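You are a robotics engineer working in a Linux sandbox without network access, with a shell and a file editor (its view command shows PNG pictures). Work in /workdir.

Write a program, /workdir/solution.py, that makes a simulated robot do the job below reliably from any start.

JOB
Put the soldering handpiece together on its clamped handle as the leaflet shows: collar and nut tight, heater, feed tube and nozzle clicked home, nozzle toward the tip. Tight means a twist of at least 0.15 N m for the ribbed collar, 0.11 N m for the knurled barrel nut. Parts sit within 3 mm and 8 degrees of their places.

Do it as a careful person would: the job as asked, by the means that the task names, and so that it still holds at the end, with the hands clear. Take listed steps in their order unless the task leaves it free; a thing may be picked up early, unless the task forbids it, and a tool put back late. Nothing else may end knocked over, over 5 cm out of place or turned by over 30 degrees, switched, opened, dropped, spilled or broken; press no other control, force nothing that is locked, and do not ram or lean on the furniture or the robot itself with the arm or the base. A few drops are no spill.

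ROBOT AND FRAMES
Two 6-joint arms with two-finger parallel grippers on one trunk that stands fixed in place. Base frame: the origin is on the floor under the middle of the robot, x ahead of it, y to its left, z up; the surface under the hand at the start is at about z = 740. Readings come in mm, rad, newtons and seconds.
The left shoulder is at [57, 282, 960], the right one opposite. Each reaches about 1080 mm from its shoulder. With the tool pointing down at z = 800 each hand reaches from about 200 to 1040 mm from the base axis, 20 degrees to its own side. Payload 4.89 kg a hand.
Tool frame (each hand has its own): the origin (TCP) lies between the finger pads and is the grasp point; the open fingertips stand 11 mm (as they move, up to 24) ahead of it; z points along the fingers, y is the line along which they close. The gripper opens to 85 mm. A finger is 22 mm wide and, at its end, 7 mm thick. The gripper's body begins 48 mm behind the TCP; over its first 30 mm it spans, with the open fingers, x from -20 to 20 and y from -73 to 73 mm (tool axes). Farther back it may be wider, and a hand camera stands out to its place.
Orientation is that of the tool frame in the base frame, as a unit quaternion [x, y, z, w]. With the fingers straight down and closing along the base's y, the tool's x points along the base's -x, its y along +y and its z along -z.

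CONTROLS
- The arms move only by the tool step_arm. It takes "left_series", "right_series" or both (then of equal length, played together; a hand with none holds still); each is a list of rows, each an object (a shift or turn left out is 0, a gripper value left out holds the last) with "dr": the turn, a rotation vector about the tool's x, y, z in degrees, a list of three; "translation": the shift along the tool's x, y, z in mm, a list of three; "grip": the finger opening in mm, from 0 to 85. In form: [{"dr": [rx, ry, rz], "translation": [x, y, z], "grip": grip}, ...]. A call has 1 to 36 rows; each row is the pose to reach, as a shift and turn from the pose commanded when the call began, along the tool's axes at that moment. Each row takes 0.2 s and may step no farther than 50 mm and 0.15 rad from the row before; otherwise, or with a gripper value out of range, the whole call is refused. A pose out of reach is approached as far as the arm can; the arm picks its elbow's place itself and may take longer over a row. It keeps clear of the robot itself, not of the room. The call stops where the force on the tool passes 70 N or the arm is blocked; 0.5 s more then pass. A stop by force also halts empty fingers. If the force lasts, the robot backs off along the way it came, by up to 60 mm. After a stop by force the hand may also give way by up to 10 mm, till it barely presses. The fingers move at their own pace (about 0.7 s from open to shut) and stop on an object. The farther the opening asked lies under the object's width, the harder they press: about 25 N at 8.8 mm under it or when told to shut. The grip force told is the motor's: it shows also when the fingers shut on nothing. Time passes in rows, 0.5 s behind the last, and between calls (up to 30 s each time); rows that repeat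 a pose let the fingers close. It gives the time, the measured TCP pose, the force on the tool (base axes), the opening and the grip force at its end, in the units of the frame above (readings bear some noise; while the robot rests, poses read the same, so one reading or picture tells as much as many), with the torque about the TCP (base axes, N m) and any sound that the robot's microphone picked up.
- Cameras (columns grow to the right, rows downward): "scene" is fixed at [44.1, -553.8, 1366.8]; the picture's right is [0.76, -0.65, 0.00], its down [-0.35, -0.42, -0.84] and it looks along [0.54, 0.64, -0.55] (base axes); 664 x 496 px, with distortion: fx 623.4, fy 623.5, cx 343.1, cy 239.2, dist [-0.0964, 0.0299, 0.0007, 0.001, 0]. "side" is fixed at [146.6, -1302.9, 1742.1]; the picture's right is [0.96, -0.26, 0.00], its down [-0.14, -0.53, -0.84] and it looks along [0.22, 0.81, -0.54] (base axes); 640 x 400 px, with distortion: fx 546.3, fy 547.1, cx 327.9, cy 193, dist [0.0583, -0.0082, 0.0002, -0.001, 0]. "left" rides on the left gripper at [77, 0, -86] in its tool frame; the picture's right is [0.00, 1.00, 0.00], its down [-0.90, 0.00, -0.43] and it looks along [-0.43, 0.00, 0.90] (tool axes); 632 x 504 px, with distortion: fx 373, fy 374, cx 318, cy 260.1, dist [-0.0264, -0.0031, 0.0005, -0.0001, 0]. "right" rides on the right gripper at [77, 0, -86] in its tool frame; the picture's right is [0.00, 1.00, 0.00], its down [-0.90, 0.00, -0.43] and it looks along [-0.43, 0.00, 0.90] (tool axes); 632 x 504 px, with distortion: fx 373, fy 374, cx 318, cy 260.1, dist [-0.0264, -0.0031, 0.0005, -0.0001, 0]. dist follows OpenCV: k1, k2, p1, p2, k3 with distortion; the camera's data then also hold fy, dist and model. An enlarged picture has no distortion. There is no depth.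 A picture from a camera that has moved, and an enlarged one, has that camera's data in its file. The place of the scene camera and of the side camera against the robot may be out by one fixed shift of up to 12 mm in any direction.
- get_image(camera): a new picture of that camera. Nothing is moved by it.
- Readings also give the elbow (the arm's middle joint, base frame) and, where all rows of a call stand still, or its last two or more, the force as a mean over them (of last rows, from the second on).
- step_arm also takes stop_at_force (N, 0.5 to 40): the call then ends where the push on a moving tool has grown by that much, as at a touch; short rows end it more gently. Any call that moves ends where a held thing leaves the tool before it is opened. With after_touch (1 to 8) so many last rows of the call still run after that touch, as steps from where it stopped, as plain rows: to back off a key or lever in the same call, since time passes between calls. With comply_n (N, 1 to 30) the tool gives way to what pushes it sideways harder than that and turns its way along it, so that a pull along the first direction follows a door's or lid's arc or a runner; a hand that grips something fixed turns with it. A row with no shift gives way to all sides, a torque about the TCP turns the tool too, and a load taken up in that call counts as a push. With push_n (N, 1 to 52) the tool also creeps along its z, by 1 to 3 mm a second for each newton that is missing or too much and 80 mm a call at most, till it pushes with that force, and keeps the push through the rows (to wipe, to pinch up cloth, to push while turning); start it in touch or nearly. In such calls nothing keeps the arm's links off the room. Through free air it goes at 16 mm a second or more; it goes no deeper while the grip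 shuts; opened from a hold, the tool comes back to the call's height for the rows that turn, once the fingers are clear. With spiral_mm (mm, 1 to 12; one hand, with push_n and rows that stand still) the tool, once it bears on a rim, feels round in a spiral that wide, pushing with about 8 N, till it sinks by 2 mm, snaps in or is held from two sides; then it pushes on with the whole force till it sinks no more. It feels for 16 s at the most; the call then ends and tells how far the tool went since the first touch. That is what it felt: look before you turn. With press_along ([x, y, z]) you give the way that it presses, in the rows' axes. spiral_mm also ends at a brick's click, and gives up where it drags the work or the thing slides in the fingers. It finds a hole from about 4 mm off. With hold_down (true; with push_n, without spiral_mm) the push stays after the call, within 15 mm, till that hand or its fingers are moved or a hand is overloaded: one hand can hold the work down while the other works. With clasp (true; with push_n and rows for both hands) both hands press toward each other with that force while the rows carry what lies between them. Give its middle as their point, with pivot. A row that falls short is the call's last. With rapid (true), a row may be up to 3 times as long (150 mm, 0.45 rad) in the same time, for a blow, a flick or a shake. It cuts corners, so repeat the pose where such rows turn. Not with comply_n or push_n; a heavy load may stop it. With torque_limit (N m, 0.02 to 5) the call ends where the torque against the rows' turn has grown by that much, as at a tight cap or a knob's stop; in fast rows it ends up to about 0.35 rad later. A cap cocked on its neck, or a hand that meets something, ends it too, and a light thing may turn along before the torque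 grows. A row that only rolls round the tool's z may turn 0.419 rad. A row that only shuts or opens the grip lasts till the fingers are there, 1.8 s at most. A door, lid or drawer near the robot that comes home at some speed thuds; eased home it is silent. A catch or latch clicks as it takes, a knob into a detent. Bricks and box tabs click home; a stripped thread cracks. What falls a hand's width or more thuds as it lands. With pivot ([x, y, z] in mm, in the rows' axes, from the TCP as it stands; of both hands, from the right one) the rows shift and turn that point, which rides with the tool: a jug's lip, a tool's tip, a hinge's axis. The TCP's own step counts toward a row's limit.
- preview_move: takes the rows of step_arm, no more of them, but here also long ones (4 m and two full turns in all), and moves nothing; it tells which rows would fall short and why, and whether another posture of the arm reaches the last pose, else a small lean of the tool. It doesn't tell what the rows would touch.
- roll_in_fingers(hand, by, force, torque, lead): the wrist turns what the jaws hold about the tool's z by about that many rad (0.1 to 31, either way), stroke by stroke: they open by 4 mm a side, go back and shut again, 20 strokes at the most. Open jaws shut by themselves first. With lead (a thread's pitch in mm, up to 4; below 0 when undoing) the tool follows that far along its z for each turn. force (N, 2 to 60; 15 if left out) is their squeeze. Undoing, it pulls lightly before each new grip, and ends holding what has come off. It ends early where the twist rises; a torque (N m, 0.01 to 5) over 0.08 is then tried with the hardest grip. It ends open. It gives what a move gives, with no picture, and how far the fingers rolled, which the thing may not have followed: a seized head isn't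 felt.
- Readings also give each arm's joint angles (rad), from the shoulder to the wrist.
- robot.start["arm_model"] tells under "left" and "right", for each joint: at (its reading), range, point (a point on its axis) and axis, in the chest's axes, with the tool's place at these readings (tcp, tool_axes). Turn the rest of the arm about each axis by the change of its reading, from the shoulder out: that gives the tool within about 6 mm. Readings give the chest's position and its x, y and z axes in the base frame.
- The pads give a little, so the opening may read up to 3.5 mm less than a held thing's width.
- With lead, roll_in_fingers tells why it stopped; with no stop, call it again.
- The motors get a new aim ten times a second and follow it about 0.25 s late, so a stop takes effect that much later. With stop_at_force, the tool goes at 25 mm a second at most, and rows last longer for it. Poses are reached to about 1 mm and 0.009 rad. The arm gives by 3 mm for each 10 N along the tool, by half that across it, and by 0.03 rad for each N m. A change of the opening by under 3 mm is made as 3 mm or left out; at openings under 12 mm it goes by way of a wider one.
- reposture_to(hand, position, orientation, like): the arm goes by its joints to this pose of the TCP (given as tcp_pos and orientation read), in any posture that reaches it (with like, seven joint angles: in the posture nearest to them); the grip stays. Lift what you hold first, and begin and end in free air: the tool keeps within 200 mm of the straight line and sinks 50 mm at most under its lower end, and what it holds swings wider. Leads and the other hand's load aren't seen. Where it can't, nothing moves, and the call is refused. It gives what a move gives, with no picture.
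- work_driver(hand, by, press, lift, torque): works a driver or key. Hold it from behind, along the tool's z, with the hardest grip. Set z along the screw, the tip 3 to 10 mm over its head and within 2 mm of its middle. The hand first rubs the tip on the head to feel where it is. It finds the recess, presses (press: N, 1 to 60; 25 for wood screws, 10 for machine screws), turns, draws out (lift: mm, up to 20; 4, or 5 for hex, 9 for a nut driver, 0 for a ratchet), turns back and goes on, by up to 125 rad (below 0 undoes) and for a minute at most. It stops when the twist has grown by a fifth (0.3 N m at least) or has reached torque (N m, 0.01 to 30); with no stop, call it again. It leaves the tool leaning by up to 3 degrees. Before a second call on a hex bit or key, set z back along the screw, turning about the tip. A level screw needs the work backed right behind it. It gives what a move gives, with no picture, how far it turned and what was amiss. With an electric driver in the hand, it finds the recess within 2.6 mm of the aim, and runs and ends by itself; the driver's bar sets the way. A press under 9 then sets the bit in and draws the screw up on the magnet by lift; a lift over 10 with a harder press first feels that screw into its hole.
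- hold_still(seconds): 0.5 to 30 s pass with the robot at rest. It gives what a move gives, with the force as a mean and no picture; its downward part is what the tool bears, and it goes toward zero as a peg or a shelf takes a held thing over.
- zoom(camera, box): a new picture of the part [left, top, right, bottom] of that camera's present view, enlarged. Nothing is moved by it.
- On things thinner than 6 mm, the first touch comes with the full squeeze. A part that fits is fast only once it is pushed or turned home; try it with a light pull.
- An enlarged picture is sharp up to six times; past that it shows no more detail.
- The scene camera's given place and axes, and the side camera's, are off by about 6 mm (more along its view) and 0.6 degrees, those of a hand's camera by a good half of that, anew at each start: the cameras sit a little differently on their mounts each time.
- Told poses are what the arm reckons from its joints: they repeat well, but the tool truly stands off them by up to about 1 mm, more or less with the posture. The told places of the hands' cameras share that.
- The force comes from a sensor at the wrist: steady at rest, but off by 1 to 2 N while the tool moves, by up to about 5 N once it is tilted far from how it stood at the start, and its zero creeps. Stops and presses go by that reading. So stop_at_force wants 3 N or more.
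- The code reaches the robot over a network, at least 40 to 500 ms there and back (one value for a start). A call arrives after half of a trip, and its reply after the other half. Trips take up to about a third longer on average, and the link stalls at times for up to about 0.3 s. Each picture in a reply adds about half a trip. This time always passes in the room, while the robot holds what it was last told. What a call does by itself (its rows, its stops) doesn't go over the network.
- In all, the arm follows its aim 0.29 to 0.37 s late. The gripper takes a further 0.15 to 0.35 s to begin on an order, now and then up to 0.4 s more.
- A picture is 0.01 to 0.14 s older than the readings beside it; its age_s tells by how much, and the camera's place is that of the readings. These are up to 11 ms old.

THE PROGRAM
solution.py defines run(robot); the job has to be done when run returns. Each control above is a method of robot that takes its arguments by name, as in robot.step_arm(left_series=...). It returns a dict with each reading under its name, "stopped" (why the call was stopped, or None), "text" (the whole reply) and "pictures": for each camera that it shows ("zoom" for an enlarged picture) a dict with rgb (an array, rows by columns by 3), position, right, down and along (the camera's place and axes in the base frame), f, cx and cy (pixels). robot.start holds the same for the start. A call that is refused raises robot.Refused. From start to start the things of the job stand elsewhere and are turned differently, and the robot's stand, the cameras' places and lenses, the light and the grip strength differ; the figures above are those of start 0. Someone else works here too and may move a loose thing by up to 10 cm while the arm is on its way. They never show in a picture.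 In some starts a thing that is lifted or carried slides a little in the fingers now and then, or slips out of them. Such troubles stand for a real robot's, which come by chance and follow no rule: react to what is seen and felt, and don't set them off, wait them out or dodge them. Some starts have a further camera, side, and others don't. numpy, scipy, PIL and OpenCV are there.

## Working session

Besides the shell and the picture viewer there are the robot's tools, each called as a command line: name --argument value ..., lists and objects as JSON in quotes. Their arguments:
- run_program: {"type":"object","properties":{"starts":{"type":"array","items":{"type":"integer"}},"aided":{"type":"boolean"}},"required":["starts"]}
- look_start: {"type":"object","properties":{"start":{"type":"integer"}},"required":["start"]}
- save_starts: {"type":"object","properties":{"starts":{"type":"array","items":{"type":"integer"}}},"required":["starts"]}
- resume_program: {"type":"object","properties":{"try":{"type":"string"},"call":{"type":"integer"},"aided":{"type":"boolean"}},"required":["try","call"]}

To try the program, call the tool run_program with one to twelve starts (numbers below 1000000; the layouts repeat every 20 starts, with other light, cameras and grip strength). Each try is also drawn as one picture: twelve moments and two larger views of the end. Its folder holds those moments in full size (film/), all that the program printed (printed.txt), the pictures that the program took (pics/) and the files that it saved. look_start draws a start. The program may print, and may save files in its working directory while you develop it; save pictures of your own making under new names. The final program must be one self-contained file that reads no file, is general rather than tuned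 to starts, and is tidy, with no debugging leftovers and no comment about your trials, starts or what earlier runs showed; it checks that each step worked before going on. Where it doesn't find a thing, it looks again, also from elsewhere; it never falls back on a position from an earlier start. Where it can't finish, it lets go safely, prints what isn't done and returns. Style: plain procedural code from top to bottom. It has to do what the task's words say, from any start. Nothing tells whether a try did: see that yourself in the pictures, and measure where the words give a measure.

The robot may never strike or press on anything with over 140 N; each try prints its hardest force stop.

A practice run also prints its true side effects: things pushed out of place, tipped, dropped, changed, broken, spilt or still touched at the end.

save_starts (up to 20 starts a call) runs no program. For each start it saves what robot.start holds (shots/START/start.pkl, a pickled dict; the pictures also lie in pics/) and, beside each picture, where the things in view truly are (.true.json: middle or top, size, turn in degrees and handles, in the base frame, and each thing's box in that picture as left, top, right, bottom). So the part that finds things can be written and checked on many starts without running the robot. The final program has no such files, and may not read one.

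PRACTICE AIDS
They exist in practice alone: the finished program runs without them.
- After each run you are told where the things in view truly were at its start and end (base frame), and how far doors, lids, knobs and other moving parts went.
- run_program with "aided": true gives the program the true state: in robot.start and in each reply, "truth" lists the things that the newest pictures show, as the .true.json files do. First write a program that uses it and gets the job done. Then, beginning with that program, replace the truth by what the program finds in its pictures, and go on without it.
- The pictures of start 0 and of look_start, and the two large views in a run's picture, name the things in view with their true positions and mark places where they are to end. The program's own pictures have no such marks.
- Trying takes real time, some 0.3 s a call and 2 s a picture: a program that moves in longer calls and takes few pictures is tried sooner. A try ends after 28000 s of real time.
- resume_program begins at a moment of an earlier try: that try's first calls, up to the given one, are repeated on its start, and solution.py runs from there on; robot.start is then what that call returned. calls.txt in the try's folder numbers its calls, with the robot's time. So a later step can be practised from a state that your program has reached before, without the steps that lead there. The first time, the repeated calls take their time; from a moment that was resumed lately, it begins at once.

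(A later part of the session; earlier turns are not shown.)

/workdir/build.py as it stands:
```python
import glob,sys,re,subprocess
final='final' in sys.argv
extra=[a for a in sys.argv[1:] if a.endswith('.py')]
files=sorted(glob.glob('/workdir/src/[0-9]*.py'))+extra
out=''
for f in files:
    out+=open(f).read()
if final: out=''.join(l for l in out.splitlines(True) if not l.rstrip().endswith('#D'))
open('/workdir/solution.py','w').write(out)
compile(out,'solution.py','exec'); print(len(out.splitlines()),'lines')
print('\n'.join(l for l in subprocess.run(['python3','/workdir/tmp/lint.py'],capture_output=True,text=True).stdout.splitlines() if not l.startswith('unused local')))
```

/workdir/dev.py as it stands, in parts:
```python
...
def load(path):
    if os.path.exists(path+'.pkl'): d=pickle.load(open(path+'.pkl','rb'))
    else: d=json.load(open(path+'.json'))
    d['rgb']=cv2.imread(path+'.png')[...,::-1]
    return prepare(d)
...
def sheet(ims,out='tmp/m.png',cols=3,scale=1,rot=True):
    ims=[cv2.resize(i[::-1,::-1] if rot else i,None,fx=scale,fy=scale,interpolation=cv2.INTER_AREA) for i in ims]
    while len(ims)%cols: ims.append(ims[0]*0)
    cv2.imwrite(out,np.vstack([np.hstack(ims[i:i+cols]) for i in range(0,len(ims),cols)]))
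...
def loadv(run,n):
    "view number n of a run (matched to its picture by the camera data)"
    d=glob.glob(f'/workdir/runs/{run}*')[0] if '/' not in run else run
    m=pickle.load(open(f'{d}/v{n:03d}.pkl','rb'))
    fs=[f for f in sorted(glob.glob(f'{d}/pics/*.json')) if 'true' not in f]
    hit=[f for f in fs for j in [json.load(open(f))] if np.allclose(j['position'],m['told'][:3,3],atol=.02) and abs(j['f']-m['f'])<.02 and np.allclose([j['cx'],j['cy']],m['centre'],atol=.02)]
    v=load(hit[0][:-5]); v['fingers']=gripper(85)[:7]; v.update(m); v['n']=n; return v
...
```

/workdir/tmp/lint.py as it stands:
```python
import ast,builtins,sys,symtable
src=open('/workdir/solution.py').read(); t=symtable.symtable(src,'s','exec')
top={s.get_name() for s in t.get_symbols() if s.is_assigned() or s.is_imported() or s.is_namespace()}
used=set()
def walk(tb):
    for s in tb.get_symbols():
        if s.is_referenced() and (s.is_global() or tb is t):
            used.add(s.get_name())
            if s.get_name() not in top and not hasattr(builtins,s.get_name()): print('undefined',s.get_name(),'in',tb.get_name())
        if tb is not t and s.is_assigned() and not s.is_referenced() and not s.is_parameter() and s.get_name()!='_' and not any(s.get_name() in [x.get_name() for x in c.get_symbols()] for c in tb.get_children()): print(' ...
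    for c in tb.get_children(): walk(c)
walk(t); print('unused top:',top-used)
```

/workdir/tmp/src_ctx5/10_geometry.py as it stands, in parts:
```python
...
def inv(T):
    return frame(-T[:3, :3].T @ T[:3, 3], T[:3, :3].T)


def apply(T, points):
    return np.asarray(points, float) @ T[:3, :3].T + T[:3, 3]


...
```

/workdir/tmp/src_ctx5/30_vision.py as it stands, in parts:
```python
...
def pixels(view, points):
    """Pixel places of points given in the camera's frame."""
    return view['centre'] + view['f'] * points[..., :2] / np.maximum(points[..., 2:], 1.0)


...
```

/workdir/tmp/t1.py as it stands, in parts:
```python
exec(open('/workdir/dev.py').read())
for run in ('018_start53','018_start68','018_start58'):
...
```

run_program --starts '[60,64,65,66,67,69,70,71,73,74,75,88]' --aided true

```text
start 60: the program ran to its end; ended at 704 s after 337 calls; force stops 0; side effects: none; picture: runs/020_start60/film.png
truly, at the start (base frame, mm): feed bracket middle [477.0, -17.0, 744.0], turned 106.0 degrees; brass spacer middle [559.0, -130.0, 747.0], turned -82.0 degrees; soldering tip middle [550.0, 240.0, 776.0], turned 90.0 degrees; steel barrel middle [590.0, 185.0, 773.0], turned -31.0 degrees; ceramic heater middle [610.0, 240.0, 787.0], turned -90.0 degrees; ribbed collar middle [633.0, -17.0, 753.0], turned -8.0 degrees; knurled barrel nut middle [418.0, -128.0, 747.0], turned -124.0 degrees; feed tube middle [625.0, -100.0, 780.0], turned -90.0 degrees; bent nozzle middle [616.0, -160.0, 772.0], turned 0.0 degrees; orange-banded potentiometer middle [529.0, -313.0, 761.0], turned -90.0 degrees; blue-banded potentiometer middle [529.0, -359.0, 761.0], turned -90.0 degrees; orange-sleeved lead middle [637.0, -313.0, 760.0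]; blue-sleeved lead middle [637.0, -359.0, 760.0]; purple-banded potentiometer middle [529.0, -405.0, 761.0], turned -90.0 degrees; purple-sleeved lead middle [637.0, -405.0, 760.0]; red-banded potentiometer middle [529.0, -451.0, 761.0], turned -90.0 degrees
truly, at the end (base frame, mm): feed bracket middle [568.0, -117.0, 744.0], turned -161.0 degrees; brass spacer middle [559.0, -99.0, 747.0], turned -56.0 degrees; soldering tip middle [531.0, 175.0, 753.0], turned -53.0 degrees; steel barrel middle [642.0, 72.0, 747.0], turned 169.0 degrees; ceramic heater middle [599.0, 130.0, 749.0], turned 19.0 degrees; ribbed collar middle [642.0, 117.0, 753.0], turned -57.0 degrees; knurled barrel nut middle [431.0, -117.0, 747.0], turned -133.0 degrees; feed tube middle [593.0, -42.0, 750.0], turned -151.0 degrees; bent nozzle middle [406.0, -85.0, 744.0], turned -96.0 degrees; orange-banded potentiometer middle [529.0, -313.0, 761.0], turned -90.0 degrees; blue-banded potentiometer middle [529.0, -359.0, 761.0], turned -90.0 degrees; purple-banded potentiometer middle [529.0, -405.0, 761.0], turned -90.0 degrees; red-banded potentiometer middle [529.0, -451.0, 761.0], turned -90.0 degrees; green-banded potentiometer middle [529.0, -497.0, 761.0], turned -90.0 degrees; orange-sleeved lead middle [637.0, -313.0, 760.0]; blue-sleeved lead middle [637.0, -359.0, 760.0]

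start 64: the program ran to its end; ended at 603 s after 332 calls; force stops 0; side effects: none; picture: runs/020_start64/film.png
truly, at the start (base frame, mm): feed bracket middle [679.0, 53.0, 744.0], turned 54.0 degrees; brass spacer middle [666.0, -7.0, 747.0], turned 19.0 degrees; soldering tip middle [550.0, 240.0, 776.0], turned 90.0 degrees; steel barrel middle [673.0, 313.0, 765.0], turned 140.0 degrees; ceramic heater middle [610.0, 240.0, 787.0], turned -90.0 degrees; ribbed collar middle [670.0, 116.0, 753.0], turned -105.0 degrees; knurled barrel nut middle [622.0, 36.0, 747.0], turned -172.0 degrees; feed tube middle [625.0, -100.0, 780.0], turned -90.0 degrees; bent nozzle middle [616.0, -160.0, 772.0], turned 0.0 degrees; orange-banded potentiometer middle [529.0, -313.0, 761.0], turned -90.0 degrees; orange-sleeved lead middle [637.0, -313.0, 760.0]; leaflet middle [852.0, -76.0, 873.0], turned -95.0 degrees; blue-banded potentiometer middle [529.0, -359.0, 761.0], turned -90.0 degrees; blue-sleeved lead middle [637.0, -359.0, 760.0]; three-way plug middle [740.0, -317.0, 745.0], turned -90.0 degrees; purple-banded potentiometer middle [529.0, -405.0, 761.0], turned -90.0 degrees
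truly, at the end (base frame, mm): feed bracket middle [694.0, 130.0, 744.0], turned 55.0 degrees; brass spacer middle [633.0, 4.0, 747.0], turned 70.0 degrees; soldering tip middle [552.0, 190.0, 776.0], turned 93.0 degrees; steel barrel middle [532.0, 100.0, 747.0], turned 117.0 degrees; ceramic heater middle [602.0, 197.0, 787.0], turned -89.0 degrees; ribbed collar middle [852.0, 220.0, 756.0], turned 47.0 degrees; knurled barrel nut middle [637.0, -20.0, 747.0], turned -163.0 degrees; feed tube middle [607.0, -63.0, 772.0], turned -93.0 degrees; bent nozzle middle [557.0, -53.0, 744.0], turned 47.0 degrees; orange-banded potentiometer middle [529.0, -313.0, 761.0], turned -90.0 degrees; blue-banded potentiometer middle [529.0, -359.0, 761.0], turned -90.0 degrees; purple-banded potentiometer middle [529.0, -405.0, 761.0], turned -90.0 degrees; red-banded potentiometer middle [529.0, -451.0, 761.0], turned -90.0 degrees; green-banded potentiometer middle [529.0, -497.0, 761.0], turned -90.0 degrees; orange-sleeved lead middle [637.0, -313.0, 760.0]; blue-sleeved lead middle [637.0, -359.0, 760.0]
#127 Setback: bracket Trouble('the bracket is no longer where it was').

start 65: the program ran to its end; ended at 596 s after 337 calls; force stops 0; side effects: none; picture: runs/020_start65/film.png
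truly, at the start (base frame, mm): feed bracket middle [761.0, -233.0, 744.0], turned 144.0 degrees; brass spacer middle [437.0, 183.0, 747.0], turned 98.0 degrees; soldering tip middle [600.0, 240.0, 776.0], turned 90.0 degrees; steel barrel middle [426.0, -35.0, 765.0], turned -154.0 degrees; ceramic heater middle [660.0, 240.0, 787.0], turned -90.0 degrees; ribbed collar middle [672.0, 74.0, 753.0], turned 163.0 degrees; knurled barrel nut middle [430.0, -224.0, 747.0], turned 116.0 degrees; feed tube middle [675.0, -100.0, 780.0], turned -90.0 degrees; bent nozzle middle [666.0, -160.0, 772.0], turned 0.0 degrees; orange-banded potentiometer middle [579.0, -313.0, 761.0], turned -90.0 degrees; orange-sleeved lead middle [687.0, -313.0, 760.0]; blue-banded potentiometer middle [579.0, -359.0, 761.0], turned -90.0 degrees; blue-sleeved lead middle [687.0, -359.0, 760.0]; purple-banded potentiometer middle [579.0, -405.0, 761.0], turned -90.0 degrees; purple-sleeved lead middle [687.0, -405.0, 760.0]; red-banded potentiometer middle [579.0, -451.0, 761.0], turned -90.0 degrees
truly, at the end (base frame, mm): feed bracket middle [720.0, -190.0, 744.0], turned -48.0 degrees; brass spacer middle [473.0, 169.0, 745.0], turned 85.0 degrees; soldering tip middle [716.0, 105.0, 745.0], turned 87.0 degrees; steel barrel middle [421.0, -16.0, 747.0], turned -97.0 degrees; ceramic heater middle [589.0, 92.0, 749.0], turned -30.0 degrees; ribbed collar middle [735.0, 79.0, 753.0], turned 131.0 degrees; knurled barrel nut middle [430.0, -224.0, 747.0], turned 116.0 degrees; feed tube middle [631.0, -24.0, 751.0], turned -143.0 degrees; bent nozzle middle [474.0, -144.0, 744.0], turned 44.0 degrees; orange-banded potentiometer middle [579.0, -313.0, 761.0], turned -90.0 degrees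; blue-banded potentiometer middle [579.0, -359.0, 761.0], turned -90.0 degrees; purple-banded potentiometer middle [579.0, -405.0, 761.0], turned -90.0 degrees; red-banded potentiometer middle [579.0, -451.0, 761.0], turned -90.0 degrees; green-banded potentiometer middle [579.0, -497.0, 761.0], turned -90.0 degrees; orange-sleeved lead middle [687.0, -313.0, 760.0]; blue-sleeved lead middle [687.0, -359.0, 760.0]
#118 Setback: nut Trouble('the left arm does not reach its aim').

start 66: the program ran to its end; ended at 677 s after 333 calls; force stops 0; side effects: none; picture: runs/020_start66/film.png
truly, at the start (base frame, mm): feed bracket middle [676.0, 73.0, 744.0], turned 97.0 degrees; brass spacer middle [423.0, -73.0, 747.0], turned 48.0 degrees; soldering tip middle [550.0, 240.0, 776.0], turned 90.0 degrees; steel barrel middle [709.0, 131.0, 765.0], turned -118.0 degrees; ceramic heater middle [610.0, 240.0, 787.0], turned -90.0 degrees; ribbed collar middle [366.0, 0.0, 753.0], turned -105.0 degrees; knurled barrel nut middle [638.0, -244.0, 747.0], turned -106.0 degrees; feed tube middle [625.0, -100.0, 780.0], turned -90.0 degrees; bent nozzle middle [616.0, -160.0, 772.0], turned 0.0 degrees; orange-banded potentiometer middle [529.0, -313.0, 761.0], turned -90.0 degrees; orange-sleeved lead middle [637.0, -313.0, 760.0]; blue-banded potentiometer middle [529.0, -359.0, 761.0], turned -90.0 degrees; blue-sleeved lead middle [637.0, -359.0, 760.0]; purple-banded potentiometer middle [529.0, -405.0, 761.0], turned -90.0 degrees; purple-sleeved lead middle [637.0, -405.0, 760.0]; red-banded potentiometer middle [529.0, -451.0, 761.0], turned -90.0 degrees
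truly, at the end (base frame, mm): feed bracket middle [647.0, 165.0, 747.0], turned 80.0 degrees; brass spacer middle [479.0, -5.0, 747.0], turned -29.0 degrees; soldering tip middle [499.0, 187.0, 747.0], turned 84.0 degrees; steel barrel middle [723.0, 119.0, 747.0], turned -71.0 degrees; ceramic heater middle [593.0, 130.0, 750.0], turned 174.0 degrees; ribbed collar middle [366.0, 0.0, 753.0], turned -105.0 degrees; knurled barrel nut middle [628.0, -206.0, 747.0], turned -88.0 degrees; feed tube middle [583.0, -85.0, 745.0], turned 129.0 degrees; bent nozzle middle [591.0, -129.0, 751.0], turned 28.0 degrees; orange-banded potentiometer middle [529.0, -313.0, 761.0], turned -90.0 degrees; blue-banded potentiometer middle [529.0, -359.0, 761.0], turned -90.0 degrees; purple-banded potentiometer middle [529.0, -405.0, 761.0], turned -90.0 degrees; red-banded potentiometer middle [529.0, -451.0, 761.0], turned -90.0 degrees; green-banded potentiometer middle [529.0, -497.0, 761.0], turned -90.0 degrees; orange-sleeved lead middle [637.0, -313.0, 760.0]; blue-sleeved lead middle [637.0, -359.0, 760.0]
#118 Setback: collar Trouble('the collar is no longer where it was').

start 67: the program ran to its end; ended at 653 s after 333 calls; force stops 0; side effects: none; picture: runs/020_start67/film.png
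truly, at the start (base frame, mm): feed bracket middle [654.0, 9.0, 744.0], turned 171.0 degrees; brass spacer middle [462.0, 161.0, 747.0], turned -26.0 degrees; soldering tip middle [550.0, 240.0, 776.0], turned 90.0 degrees; steel barrel middle [337.0, -26.0, 765.0], turned -162.0 degrees; ceramic heater middle [610.0, 240.0, 787.0], turned -90.0 degrees; ribbed collar middle [568.0, -58.0, 753.0], turned 38.0 degrees; knurled barrel nut middle [681.0, 85.0, 747.0], turned -147.0 degrees; feed tube middle [625.0, -100.0, 780.0], turned -90.0 degrees; bent nozzle middle [616.0, -160.0, 772.0], turned 0.0 degrees; orange-banded potentiometer middle [529.0, -313.0, 761.0], turned -90.0 degrees; orange-sleeved lead middle [637.0, -313.0, 760.0]; blue-banded potentiometer middle [529.0, -359.0, 761.0], turned -90.0 degrees; leaflet middle [833.0, 88.0, 873.0], turned -93.0 degrees
truly, at the end (base frame, mm): feed bracket middle [697.0, 40.0, 744.0], turned 170.0 degrees; brass spacer middle [487.0, 131.0, 747.0], turned 33.0 degrees; soldering tip middle [648.0, 133.0, 745.0], turned -164.0 degrees; steel barrel middle [399.0, -11.0, 765.0], turned 180.0 degrees; ceramic heater middle [598.0, 187.0, 787.0], turned -89.0 degrees; ribbed collar middle [717.0, -78.0, 753.0], turned 8.0 degrees; knurled barrel nut middle [711.0, 136.0, 747.0], turned -132.0 degrees; feed tube middle [591.0, -215.0, 745.0], turned 177.0 degrees; bent nozzle middle [577.0, -72.0, 744.0], turned -30.0 degrees; orange-banded potentiometer middle [529.0, -313.0, 761.0], turned -90.0 degrees; blue-banded potentiometer middle [529.0, -359.0, 761.0], turned -90.0 degrees; purple-banded potentiometer middle [529.0, -405.0, 761.0], turned -90.0 degrees; red-banded potentiometer middle [529.0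, -451.0, 761.0], turned -90.0 degrees; green-banded potentiometer middle [529.0, -497.0, 761.0], turned -90.0 degrees; orange-sleeved lead middle [637.0, -313.0, 760.0]; blue-sleeved lead middle [637.0, -359.0, 760.0]
#159 Setback: nut Trouble('the nut is no longer where it was').

start 69: the program ran to its end; ended at 593 s after 352 calls; force stops 0; side effects: none; picture: runs/020_start69/film.png
truly, at the start (base frame, mm): feed bracket middle [556.0, -209.0, 744.0], turned -29.0 degrees; brass spacer middle [496.0, -51.0, 747.0], turned 45.0 degrees; soldering tip middle [550.0, 240.0, 776.0], turned 90.0 degrees; steel barrel middle [430.0, -52.0, 765.0], turned 5.0 degrees; ceramic heater middle [610.0, 240.0, 787.0], turned -90.0 degrees; ribbed collar middle [641.0, 108.0, 753.0], turned -56.0 degrees; knurled barrel nut middle [487.0, -140.0, 747.0], turned -14.0 degrees; feed tube middle [625.0, -100.0, 780.0], turned -90.0 degrees; bent nozzle middle [616.0, -160.0, 772.0], turned 0.0 degrees; orange-banded potentiometer middle [529.0, -313.0, 761.0], turned -90.0 degrees; blue-banded potentiometer middle [529.0, -359.0, 761.0], turned -90.0 degrees; orange-sleeved lead middle [637.0, -313.0, 760.0]; blue-sleeved lead middle [637.0, -359.0, 760.0]; purple-banded potentiometer middle [529.0, -405.0, 761.0], turned -90.0 degrees; purple-sleeved lead middle [637.0, -405.0, 760.0]; red-banded potentiometer middle [529.0, -451.0, 761.0], turned -90.0 degrees
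truly, at the end (base frame, mm): feed bracket middle [551.0, -207.0, 744.0], turned -30.0 degrees; brass spacer middle [482.0, -41.0, 745.0], turned 71.0 degrees; soldering tip middle [551.0, 211.0, 776.0], turned 90.0 degrees; steel barrel middle [499.0, -2.0, 751.0], turned 68.0 degrees; ceramic heater middle [605.0, 212.0, 787.0], turned -83.0 degrees; ribbed collar middle [744.0, 257.0, 753.0], turned -62.0 degrees; knurled barrel nut middle [396.0, -102.0, 747.0], turned -40.0 degrees; feed tube middle [618.0, 27.0, 745.0], turned 167.0 degrees; bent nozzle middle [593.0, -108.0, 751.0], turned -28.0 degrees; orange-banded potentiometer middle [529.0, -313.0, 761.0], turned -90.0 degrees; blue-banded potentiometer middle [529.0, -359.0, 761.0], turned -90.0 degrees; purple-banded potentiometer middle [529.0, -405.0, 761.0], turned -90.0 degrees; red-banded potentiometer middle [529.0, -451.0, 761.0], turned -90.0 degrees; green-banded potentiometer middle [529.0, -497.0, 761.0], turned -90.0 degrees; orange-sleeved lead middle [637.0, -313.0, 760.0]; blue-sleeved lead middle [637.0, -359.0, 760.0]
#145 Setback: bracket Trouble('the bracket slipped out of the fingers').

start 70: the program ran to its end; ended at 615 s after 344 calls; force stops 0; side effects: none; picture: runs/020_start70/film.png
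truly, at the start (base frame, mm): feed bracket middle [499.0, -9.0, 744.0], turned 114.0 degrees; brass spacer middle [529.0, 359.0, 747.0], turned -151.0 degrees; soldering tip middle [650.0, 340.0, 776.0], turned 90.0 degrees; steel barrel middle [756.0, 178.0, 765.0], turned -76.0 degrees; ceramic heater middle [710.0, 340.0, 787.0], turned -90.0 degrees; ribbed collar middle [786.0, 73.0, 753.0], turned -43.0 degrees; knurled barrel nut middle [549.0, 168.0, 747.0], turned 82.0 degrees; feed tube middle [725.0, 0.0, 780.0], turned -90.0 degrees; bent nozzle middle [716.0, -60.0, 772.0], turned 0.0 degrees; orange-banded potentiometer middle [629.0, -213.0, 761.0], turned -90.0 degrees; blue-banded potentiometer middle [629.0, -259.0, 761.0], turned -90.0 degrees; purple-banded potentiometer middle [629.0, -305.0, 761.0], turned -90.0 degrees; orange-sleeved lead middle [737.0, -213.0, 760.0]; blue-sleeved lead middle [737.0, -259.0, 760.0]; red-banded potentiometer middle [629.0, -351.0, 761.0], turned -90.0 degrees; purple-sleeved lead middle [737.0, -305.0, 760.0]
truly, at the end (base frame, mm): feed bracket middle [587.0, -19.0, 749.0], turned -46.0 degrees; brass spacer middle [550.0, 327.0, 747.0], turned -127.0 degrees; soldering tip middle [649.0, 213.0, 747.0], turned 1.0 degrees; steel barrel middle [722.0, 160.0, 765.0], turned -75.0 degrees; ceramic heater middle [700.0, 291.0, 787.0], turned -88.0 degrees; ribbed collar middle [691.0, 263.0, 764.0], turned 143.0 degrees; knurled barrel nut middle [454.0, 105.0, 747.0], turned 72.0 degrees; feed tube middle [733.0, 48.0, 745.0], turned -79.0 degrees; bent nozzle middle [673.0, -53.0, 744.0], turned -127.0 degrees; red-banded potentiometer middle [629.0, -351.0, 761.0], turned -90.0 degrees; purple-banded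 potentiometer middle [629.0, -305.0, 761.0], turned -90.0 degrees; green-banded potentiometer middle [629.0, -397.0, 761.0], turned -90.0 degrees; blue-banded potentiometer middle [629.0, -259.0, 761.0], turned -90.0 degrees; orange-banded potentiometer middle [629.0, -213.0, 761.0], turned -90.0 degrees

start 71: the program ran to its end; ended at 565 s after 335 calls; force stops 0; side effects: fi nut on the floor; picture: runs/020_start71/film.png
truly, at the start (base frame, mm): feed bracket middle [529.0, -138.0, 744.0], turned -57.0 degrees; brass spacer middle [776.0, 250.0, 747.0], turned -90.0 degrees; soldering tip middle [650.0, 290.0, 776.0], turned 90.0 degrees; steel barrel middle [642.0, -69.0, 765.0], turned 69.0 degrees; ceramic heater middle [710.0, 290.0, 787.0], turned -90.0 degrees; ribbed collar middle [819.0, -1.0, 753.0], turned 43.0 degrees; knurled barrel nut middle [575.0, 119.0, 747.0], turned -46.0 degrees; feed tube middle [725.0, -50.0, 780.0], turned -90.0 degrees; bent nozzle middle [716.0, -110.0, 772.0], turned 0.0 degrees; orange-banded potentiometer middle [629.0, -263.0, 761.0], turned -90.0 degrees; blue-banded potentiometer middle [629.0, -309.0, 761.0], turned -90.0 degrees; orange-sleeved lead middle [737.0, -263.0, 760.0]; purple-banded potentiometer middle [629.0, -355.0, 761.0], turned -90.0 degrees; tub of rivets middle [971.0, 459.0, 769.0], turned -77.0 degrees
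truly, at the end (base frame, mm): feed bracket middle [518.0, -136.0, 744.0], turned 27.0 degrees; brass spacer middle [731.0, 180.0, 747.0], turned -111.0 degrees; soldering tip middle [798.0, 200.0, 745.0], turned 84.0 degrees; steel barrel middle [627.0, -106.0, 747.0], turned 162.0 degrees; ceramic heater middle [689.0, 199.0, 787.0], turned -90.0 degrees; ribbed collar middle [544.0, -112.0, 753.0], turned -61.0 degrees; knurled barrel nut middle [-1214.0, -1988.0, 12.0], turned 63.0 degrees; feed tube middle [675.0, -10.0, 745.0], turned 60.0 degrees; bent nozzle middle [460.0, -16.0, 744.0], turned 23.0 degrees; blue-banded potentiometer middle [629.0, -309.0, 761.0], turned -90.0 degrees; purple-banded potentiometer middle [629.0, -355.0, 761.0], turned -90.0 degrees; orange-banded potentiometer middle [629.0, -263.0, 761.0], turned -90.0 degrees; red-banded potentiometer middle [629.0, -401.0, 761.0], turned -90.0 degrees; green-banded potentiometer middle [629.0, -447.0, 761.0], turned -90.0 degrees
#164 Setback: barrel Trouble('the barrel is no longer where it was').
#315 Setback: nut there is no room to look from above.

start 73: the program ran to its end; ended at 639 s after 337 calls; force stops 0; side effects: none; picture: runs/020_start73/film.png
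truly, at the start (base frame, mm): feed bracket middle [689.0, 36.0, 744.0], turned 124.0 degrees; brass spacer middle [411.0, -28.0, 747.0], turned 52.0 degrees; soldering tip middle [550.0, 240.0, 776.0], turned 90.0 degrees; steel barrel middle [513.0, -67.0, 765.0], turned -5.0 degrees; ceramic heater middle [610.0, 240.0, 787.0], turned -90.0 degrees; ribbed collar middle [684.0, -20.0, 753.0], turned 78.0 degrees; knurled barrel nut middle [550.0, -155.0, 747.0], turned 63.0 degrees; feed tube middle [625.0, -100.0, 780.0], turned -90.0 degrees; bent nozzle middle [616.0, -160.0, 772.0], turned 0.0 degrees; orange-banded potentiometer middle [529.0, -313.0, 761.0], turned -90.0 degrees; orange-sleeved lead middle [637.0, -313.0, 760.0]; blue-banded potentiometer middle [529.0, -359.0, 761.0], turned -90.0 degrees; blue-sleeved lead middle [637.0, -359.0, 760.0]; purple-banded potentiometer middle [529.0, -405.0, 761.0], turned -90.0 degrees; purple-sleeved lead middle [637.0, -405.0, 760.0]; red-banded potentiometer middle [529.0, -451.0, 761.0], turned -90.0 degrees
truly, at the end (base frame, mm): feed bracket middle [689.0, 26.0, 744.0], turned 103.0 degrees; brass spacer middle [403.0, -30.0, 747.0], turned 79.0 degrees; soldering tip middle [652.0, 24.0, 749.0], turned 118.0 degrees; steel barrel middle [567.0, -33.0, 747.0], turned -85.0 degrees; ceramic heater middle [606.0, 219.0, 787.0], turned -89.0 degrees; ribbed collar middle [684.0, -20.0, 753.0], turned 78.0 degrees; knurled barrel nut middle [724.0, -95.0, 751.0], turned 2.0 degrees; feed tube middle [662.0, 23.0, 745.0], turned 4.0 degrees; bent nozzle middle [584.0, -154.0, 748.0], turned 37.0 degrees; orange-banded potentiometer middle [529.0, -313.0, 761.0], turned -90.0 degrees; blue-banded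 potentiometer middle [529.0, -359.0, 761.0], turned -90.0 degrees; purple-banded potentiometer middle [529.0, -405.0, 761.0], turned -90.0 degrees; red-banded potentiometer middle [529.0, -451.0, 761.0], turned -90.0 degrees; green-banded potentiometer middle [529.0, -497.0, 761.0], turned -90.0 degrees; orange-sleeved lead middle [637.0, -313.0, 760.0]; blue-sleeved lead middle [637.0, -359.0, 760.0]
#131 Setback: collar Trouble('the fingers met something beside the collar').

start 74: the program ran to its end; ended at 613 s after 336 calls; force stops 0; side effects: none; picture: runs/020_start74/film.png
truly, at the start (base frame, mm): feed bracket middle [667.0, -32.0, 744.0], turned 36.0 degrees; brass spacer middle [455.0, 329.0, 747.0], turned -78.0 degrees; soldering tip middle [550.0, 240.0, 776.0], turned 90.0 degrees; steel barrel middle [719.0, 315.0, 765.0], turned -45.0 degrees; ceramic heater middle [610.0, 240.0, 787.0], turned -90.0 degrees; ribbed collar middle [329.0, -25.0, 753.0], turned 131.0 degrees; knurled barrel nut middle [489.0, -51.0, 747.0], turned 86.0 degrees; feed tube middle [625.0, -100.0, 780.0], turned -90.0 degrees; bent nozzle middle [616.0, -160.0, 772.0], turned 0.0 degrees; tub of rivets middle [871.0, 409.0, 769.0], turned -77.0 degrees; orange-banded potentiometer middle [529.0, -313.0, 761.0], turned -90.0 degrees; tub of springs middle [875.0, 477.0, 769.0], turned -90.0 degrees; blue-banded potentiometer middle [529.0, -359.0, 761.0], turned -90.0 degrees; orange-sleeved lead middle [637.0, -313.0, 760.0]; tub of washers middle [871.0, 545.0, 769.0], turned -103.0 degrees; blue-sleeved lead middle [637.0, -359.0, 760.0]
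truly, at the end (base frame, mm): feed bracket middle [643.0, 83.0, 744.0], turned 103.0 degrees; brass spacer middle [488.0, 230.0, 747.0], turned -56.0 degrees; soldering tip middle [450.0, 138.0, 745.0], turned 63.0 degrees; steel barrel middle [716.0, 251.0, 747.0], turned -88.0 degrees; ceramic heater middle [601.0, 199.0, 787.0], turned -90.0 degrees; ribbed collar middle [408.0, 27.0, 756.0], turned 10.0 degrees; knurled barrel nut middle [427.0, -30.0, 747.0], turned 77.0 degrees; feed tube middle [582.0, -31.0, 751.0], turned -140.0 degrees; bent nozzle middle [581.0, -95.0, 744.0], turned 106.0 degrees; orange-banded potentiometer middle [529.0, -313.0, 761.0], turned -90.0 degrees; blue-banded potentiometer middle [529.0, -359.0, 761.0], turned -90.0 degrees; purple-banded potentiometer middle [529.0, -405.0, 761.0], turned -90.0 degrees; red-banded potentiometer middle [529.0, -451.0, 761.0], turned -90.0 degrees; green-banded potentiometer middle [529.0, -497.0, 761.0], turned -90.0 degrees; orange-sleeved lead middle [637.0, -313.0, 760.0]; blue-sleeved lead middle [637.0, -359.0, 760.0]

start 75: the program ran to its end; ended at 719 s after 342 calls; force stops 0; side effects: none; picture: runs/020_start75/film.png
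truly, at the start (base frame, mm): feed bracket middle [331.0, 65.0, 744.0], turned -78.0 degrees; brass spacer middle [503.0, -146.0, 747.0], turned 137.0 degrees; soldering tip middle [550.0, 240.0, 776.0], turned 90.0 degrees; steel barrel middle [636.0, -43.0, 765.0], turned 159.0 degrees; ceramic heater middle [610.0, 240.0, 787.0], turned -90.0 degrees; ribbed collar middle [705.0, -222.0, 753.0], turned -74.0 degrees; knurled barrel nut middle [385.0, -142.0, 747.0], turned 102.0 degrees; feed tube middle [625.0, -100.0, 780.0], turned -90.0 degrees; bent nozzle middle [616.0, -160.0, 772.0], turned 0.0 degrees; orange-sleeved lead middle [637.0, -313.0, 760.0]; orange-banded potentiometer middle [529.0, -313.0, 761.0], turned -90.0 degrees; blue-sleeved lead middle [637.0, -359.0, 760.0]; blue-banded potentiometer middle [529.0, -359.0, 761.0], turned -90.0 degrees; purple-sleeved lead middle [637.0, -405.0, 760.0]; three-way plug middle [740.0, -317.0, 745.0], turned -90.0 degrees; purple-banded potentiometer middle [529.0, -405.0, 761.0], turned -90.0 degrees
truly, at the end (base frame, mm): feed bracket middle [480.0, 86.0, 749.0], turned -142.0 degrees; brass spacer middle [524.0, -176.0, 745.0], turned -169.0 degrees; soldering tip middle [486.0, 195.0, 745.0], turned 26.0 degrees; steel barrel middle [522.0, -74.0, 747.0], turned 133.0 degrees; ceramic heater middle [621.0, 130.0, 749.0], turned 75.0 degrees; ribbed collar middle [598.0, -54.0, 753.0], turned -132.0 degrees; knurled barrel nut middle [386.0, -142.0, 747.0], turned 105.0 degrees; feed tube middle [617.0, 67.0, 745.0], turned 19.0 degrees; bent nozzle middle [487.0, -74.0, 744.0], turned -70.0 degrees; orange-banded potentiometer middle [529.0, -313.0, 761.0], turned -90.0 degrees; blue-banded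 potentiometer middle [529.0, -359.0, 761.0], turned -90.0 degrees; purple-banded potentiometer middle [529.0, -405.0, 761.0], turned -90.0 degrees; red-banded potentiometer middle [529.0, -451.0, 761.0], turned -90.0 degrees; green-banded potentiometer middle [529.0, -497.0, 761.0], turned -90.0 degrees; orange-sleeved lead middle [637.0, -313.0, 760.0]; blue-sleeved lead middle [637.0, -359.0, 760.0]
#154 Setback: nut Trouble('the nut slipped out of the fingers').

start 88: the program ran to its end; ended at 727 s after 342 calls; force stops 0; side effects: none; picture: runs/020_start88/film.png
truly, at the start (base frame, mm): feed bracket middle [546.0, -38.0, 744.0], turned 129.0 degrees; brass spacer middle [570.0, -99.0, 747.0], turned 131.0 degrees; soldering tip middle [600.0, 340.0, 776.0], turned 90.0 degrees; steel barrel middle [638.0, 215.0, 751.0], turned -4.0 degrees; ceramic heater middle [660.0, 340.0, 787.0], turned -90.0 degrees; ribbed collar middle [710.0, 84.0, 753.0], turned -63.0 degrees; knurled barrel nut middle [443.0, 154.0, 747.0], turned -144.0 degrees; feed tube middle [675.0, 0.0, 780.0], turned -90.0 degrees; bent nozzle middle [666.0, -60.0, 772.0], turned 0.0 degrees; orange-banded potentiometer middle [579.0, -213.0, 761.0], turned -90.0 degrees; orange-sleeved lead middle [687.0, -213.0, 760.0]; blue-banded potentiometer middle [579.0, -259.0, 761.0], turned -90.0 degrees; blue-sleeved lead middle [687.0, -259.0, 760.0]; purple-banded potentiometer middle [579.0, -305.0, 761.0], turned -90.0 degrees; purple-sleeved lead middle [687.0, -305.0, 760.0]; three-way plug middle [790.0, -217.0, 745.0], turned -90.0 degrees
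truly, at the end (base frame, mm): feed bracket middle [689.0, -126.0, 744.0], turned -26.0 degrees; brass spacer middle [589.0, 1.0, 747.0], turned 161.0 degrees; soldering tip middle [437.0, 252.0, 745.0], turned 24.0 degrees; steel barrel middle [616.0, 232.0, 754.0], turned -177.0 degrees; ceramic heater middle [619.0, 225.0, 744.0], turned 95.0 degrees; ribbed collar middle [682.0, 224.0, 752.0], turned 103.0 degrees; knurled barrel nut middle [471.0, 150.0, 747.0], turned -124.0 degrees; feed tube middle [629.0, 65.0, 745.0], turned 78.0 degrees; bent nozzle middle [604.0, 27.0, 744.0], turned 39.0 degrees; red-banded potentiometer middle [579.0, -351.0, 761.0], turned -90.0 degrees; purple-banded potentiometer middle [579.0, -305.0, 761.0], turned -90.0 degrees; green-banded potentiometer middle [579.0, -397.0, 761.0], turned -90.0 degrees; blue-banded potentiometer middle [579.0, -259.0, 761.0], turned -90.0 degrees; orange-banded potentiometer middle [579.0, -213.0, 761.0], turned -90.0 degrees; red-sleeved lead middle [687.0, -350.0, 760.0]; purple-sleeved lead middle [687.0, -305.0, 760.0]
```

```bash
cd /workdir && python3 build.py && cat > tmp/r1.py <<'E'
import pickle,glob
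for d in sorted(glob.glob('runs/020_*')):
    r=pickle.load(open(d+'/record.pkl','rb'))
    print(d[-2:],' '.join(f"{n}:{t['tilt']:.0f}/{t['centre'][2]-740:.0f}" if t else n+':None' for n,t in r['truth'].items()))
print(r['truth']['nozzle'], r['close'], r['first'])
E
./py tmp/r1.py; grep -h "dropped " runs/020_start6[04]/log.txt | head -20; grep -B8 "does not reach" runs/020_start65/log.txt | cut -c1-400
```

```text
1649 lines
unused top: {'run', 'look_round'}
60 heater:100/9 bracket:0/4 collar:102/13 spacer:0/7 tip:90/13 barrel:92/7 nut:0/7 tube:79/10 nozzle:90/4
64 heater:0/47 bracket:0/4 collar:0/16 spacer:0/7 tip:0/36 barrel:92/7 nut:180/7 tube:0/32 nozzle:90/4
65 heater:83/9 bracket:180/4 collar:110/13 spacer:90/5 tip:90/5 barrel:92/7 nut:0/7 tube:77/11 nozzle:90/4
66 heater:100/10 bracket:23/7 collar:110/13 spacer:180/7 tip:102/7 barrel:92/7 nut:0/7 tube:90/5 nozzle:130/11
67 heater:0/47 bracket:180/4 collar:110/13 spacer:0/7 tip:90/5 barrel:0/25 nut:0/7 tube:90/5 nozzle:90/4
69 heater:0/47 bracket:0/4 collar:110/13 spacer:90/5 tip:0/36 barrel:81/11 nut:0/7 tube:90/5 nozzle:130/11
70 heater:0/47 bracket:90/9 collar:0/24 spacer:0/7 tip:86/7 barrel:0/25 nut:0/7 tube:90/5 nozzle:90/4
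71 heater:0/47 bracket:180/4 collar:110/13 spacer:0/7 tip:90/5 barrel:92/7 nut:90/-728 tube:90/5 nozzle:90/4
73 heater:0/47 bracket:0/4 collar:110/13 spacer:0/7 tip:81/9 barrel:92/7 nut:90/11 tube:90/5 nozzle:117/8
74 heater:0/47 bracket:180/4 collar:0/16 spacer:0/7 tip:90/5 barrel:92/7 nut:0/7 tube:77/11 nozzle:90/4
75 heater:100/9 bracket:90/9 collar:110/13 spacer:90/5 tip:90/5 barrel:92/7 nut:0/7 tube:90/5 nozzle:100/4
88 heater:92/4 bracket:0/4 collar:110/12 spacer:0/7 tip:90/5 barrel:84/14 nut:0/7 tube:90/5 nozzle:90/4
{'name': 'bent nozzle', 'centre': [604.0, 27.0, 744.0], 'size': [27.0, 10.0, 49.0], 'yaw': 39.0, 'tilt': 90, 'foot_top_z': [736.0, 751.0]} {'heater': [276, 278, 280], 'bracket': [283, 285, 287], 'collar': [290, 292, 294], 'spacer': [297, 299, 301], 'tip': [304, 306, 308], 'barrel': [311, 313, 315], 'nut': [318, 320, 322], 'tube': [325, 327, 329], 'nozzle': [332, 334, 336]} {'collar': ([81, 83, 85], {'name': 'ribbed collar', 'centre': [710.0, 84.0, 753.0], 'size': [25.0, 25.0, 32.0], 'yaw': -63.0, 'tilt': 110, 'foot_top_z': [735.0, 770.0]}), 'barrel': ([88, 90, 92], {'name': 'steel barrel', 'centre': [638.0, 215.0, 751.0], 'size': [15.0, 15.0, 50.0], 'yaw': -4.0, 'tilt': 81, 'foot_top_z': [738.0, 764.0]})}
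dropped tip tilt 0 [ 556.02  133.48 1060.24]
dropped heater tilt 0 [ 603.77  210.01 1060.24]
dropped collar tilt 9 [ 631.98  -19.04 1060.24]
dropped nozzle tilt -4 [ 587.76  -46.65 1060.24]
dropped barrel tilt 0 [ 580.62  132.92 1060.24]
dropped nut tilt -6 [ 444.34  -99.59 1060.24]
dropped tube tilt 8 [ 591.17  -32.18 1060.24]
dropped spacer tilt 0 [ 559.65  -75.49 1060.24]
dropped bracket tilt 36 [ 510.52   -6.57 1060.24]
== snap dropped call 179 t 412.6 cpu 87
dropped heater tilt 0 [ 589.85  153.76 1059.99]
dropped nozzle tilt 0 [ 578.2   -20.12 1059.99]
dropped collar tilt 8 [ 600.73   61.91 1059.99]
dropped tube tilt 0 [ 603.73  -57.55 1059.99]
dropped spacer tilt 1 [ 609.02   13.21 1059.99]
dropped barrel tilt -50 [ 594.96  116.69 1059.99]
dropped nut tilt -35 [ 605.5    32.67 1059.99]
dropped tip tilt 0 [ 554.81  145.19 1059.99]
== snap dropped call 174 t 360.9 cpu 106
confirm heater 0.73 [ 1.75 -1.09 -0.  ]
   #109 t=207 step_arm {'left_series': 10, 'stop_at_force': 5} [660.0, 240.1, 826.4] F [0.3, -0.3, 0.2] w 18.2 | 
   #110 t=209 step_arm {'left_series': 7, 'stop_at_force': 5} [659.9, 240.4, 801.5] F [0.4, 0.0, 0.4] w 18.2 | 
   #114 t=216 step_arm {'left_series': 8} [624.5, 92.0, 1059.3] F [0.6, -0.5, 0.8] w 16.6 | heard: thud
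dropped heater tilt 16 [ 625.12   91.95 1059.67]
   #116 t=227 step_arm {'left_series': 25} [430.7, -226.2, 986.0] F [2.7, 2.2, 1.4] w 36.8 | left hand out of reach, approached as far as the arm can: row 20 (row 20: the arm would meet the other arm; short by 33.0 mm and 0.0 rad)
   #117 t=228 step_arm {'left_series': 6} [430.5, -226.2, 985.9] F [2.6, 1.8, 1.4] w 36.8 | left hand out of reach, approached as far as the arm can: row 1 (row 1: the arm would meet the other arm; short by 32.0 mm and 0.0 rad)
   #118 t=229 step_arm {'left_series': 6} [430.5, -226.2, 985.9] F [2.2, 1.6, 1.3] w 36.8 | left hand out of reach, approached as far as the arm can: row 1 (row 1: the arm would meet the other arm; short by 32.0 mm and 0.0 rad)
Setback: nut Trouble('the left arm does not reach its aim').
```

```bash
cd /workdir && cat > tmp/r2.py <<'E'
exec(open('/workdir/dev.py').read())
import sys
name=sys.argv[1]; ims=[]; R=float(sys.argv[2]); ks=[int(k) for k in sys.argv[3].split(',')]
for s in sys.argv[4:]:
    d=f'runs/020_start{s}'; r=pickle.load(open(d+'/record.pkl','rb')); t=r['truth'][name]
    for n in [r['close'][name][k] for k in ks]:
        v=loadv(d,n); q=apply(inv(v['eye']),t['centre']); c=pixels(v,q); h=R*v['f']/q[2]
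        im=cv2.warpAffine(v['rgb'][...,::-1].copy(),np.array([[150/h,0,150-c[0]*150/h],[0,150/h,150-c[1]*150/h]]),(300,300),flags=cv2.INTER_CUBIC)
        im=(255*(im/255.)**.6).astype(np.uint8)[::-1,::-1].copy(); cv2.putText(im,f"{s} t{t['tilt']}",(3,14),0,.5,(0,0,255),1); ims.append(im)
sheet(ims,cols=6,rot=False)
E
./py tmp/r2.py bracket 30 0,1,2 60 65 67 71 70 75 66 73
```

```text
(no output)
```

View /workdir/tmp/m.png

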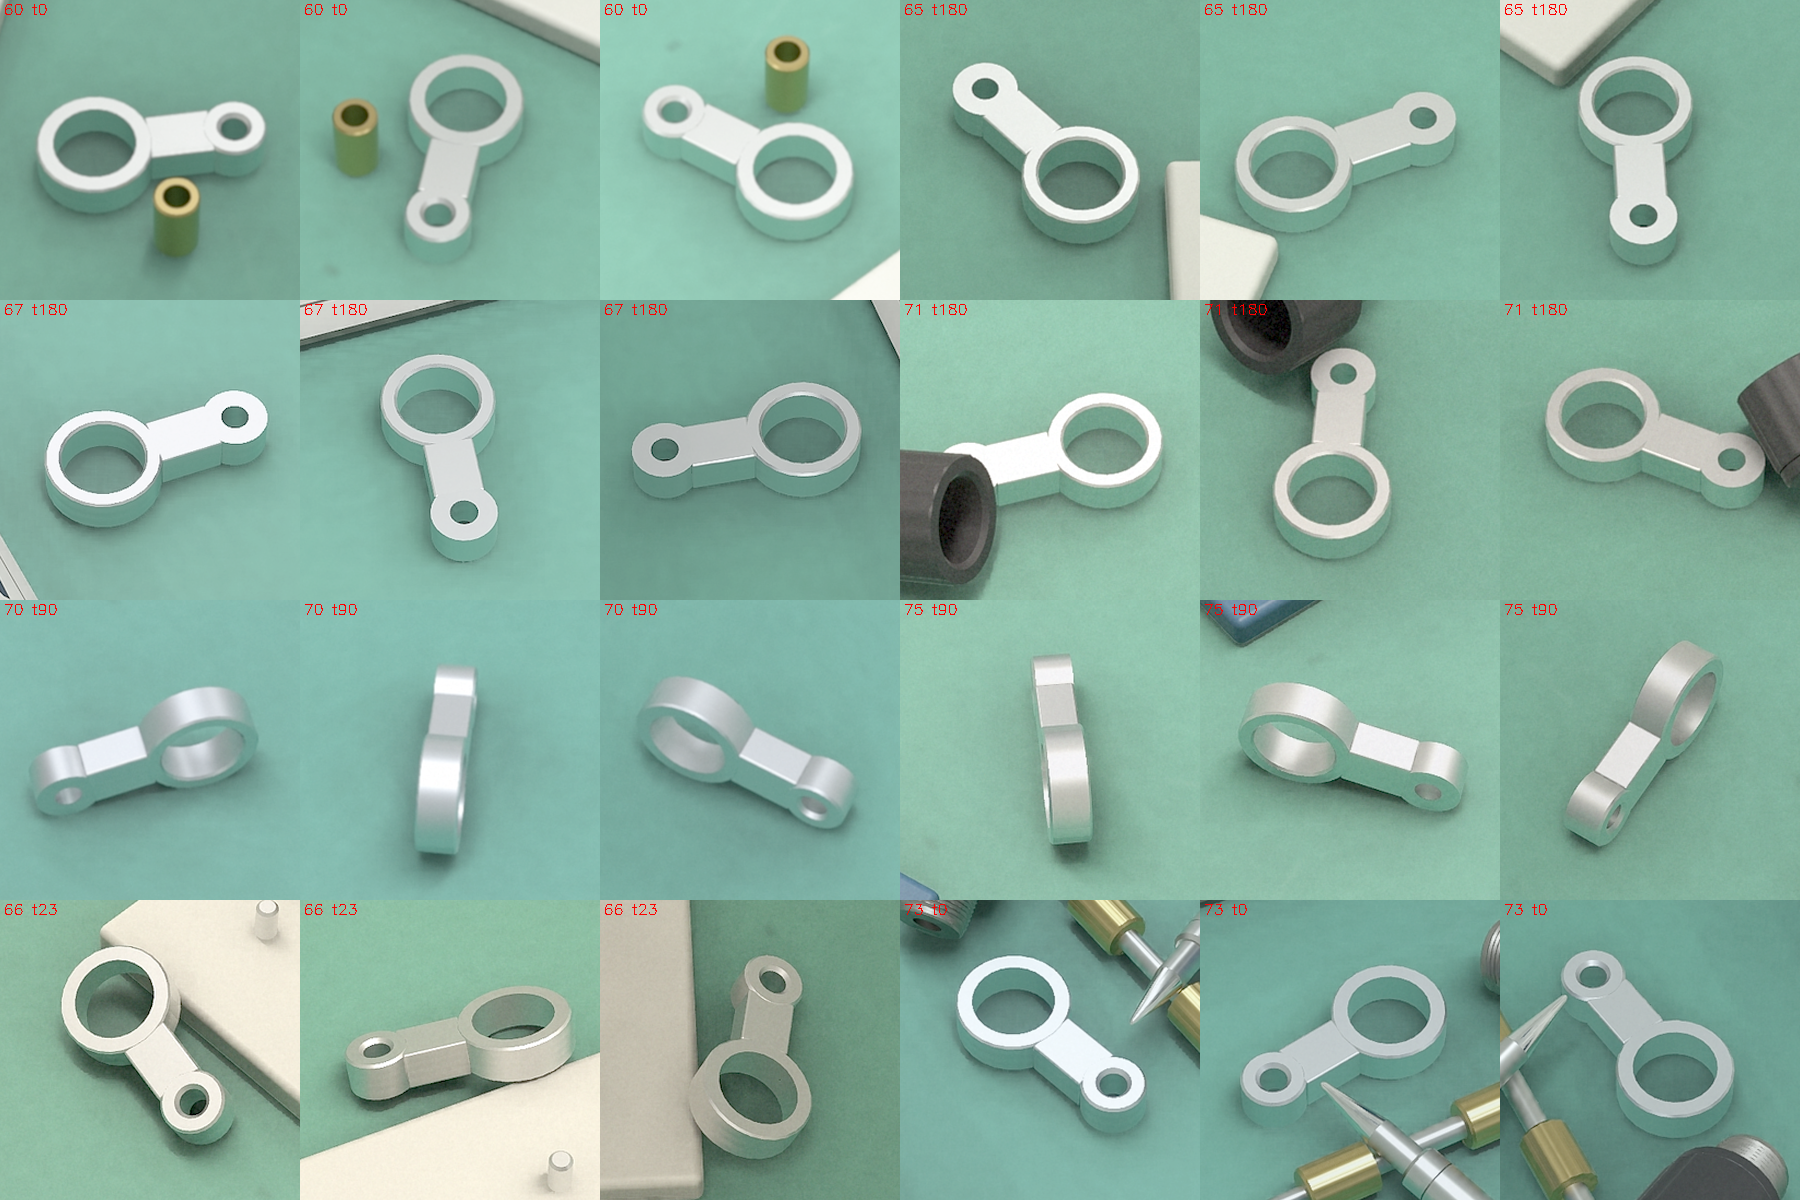

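```bash
cd /workdir && ./py tmp/r2.py nozzle 36 0,2 60 64 66 69 73 75 88 70 74 && cp tmp/m.png tmp/m1.png && ./py tmp/r2.py heater 50 1 60 65 66 75 88 64 && cp tmp/m.png tmp/m2.png && ./py tmp/r2.py tube 45 1 60 65 74 64 66 73 && cp tmp/m.png tmp/m3.png && ./py tmp/r2.py tip 45 1 60 66 70 73 64 65 && cp tmp/m.png tmp/m4.png && python3 -c "
import cv2,numpy as np
im=np.vstack([cv2.imread(f'tmp/m{k}.png') for k in (1,2,3,4)]); cv2.imwrite('tmp/m.png',cv2.resize(im,None,fx=.8,fy=.8,interpolation=cv2.INTER_AREA))"
```

```text
(no output)
```

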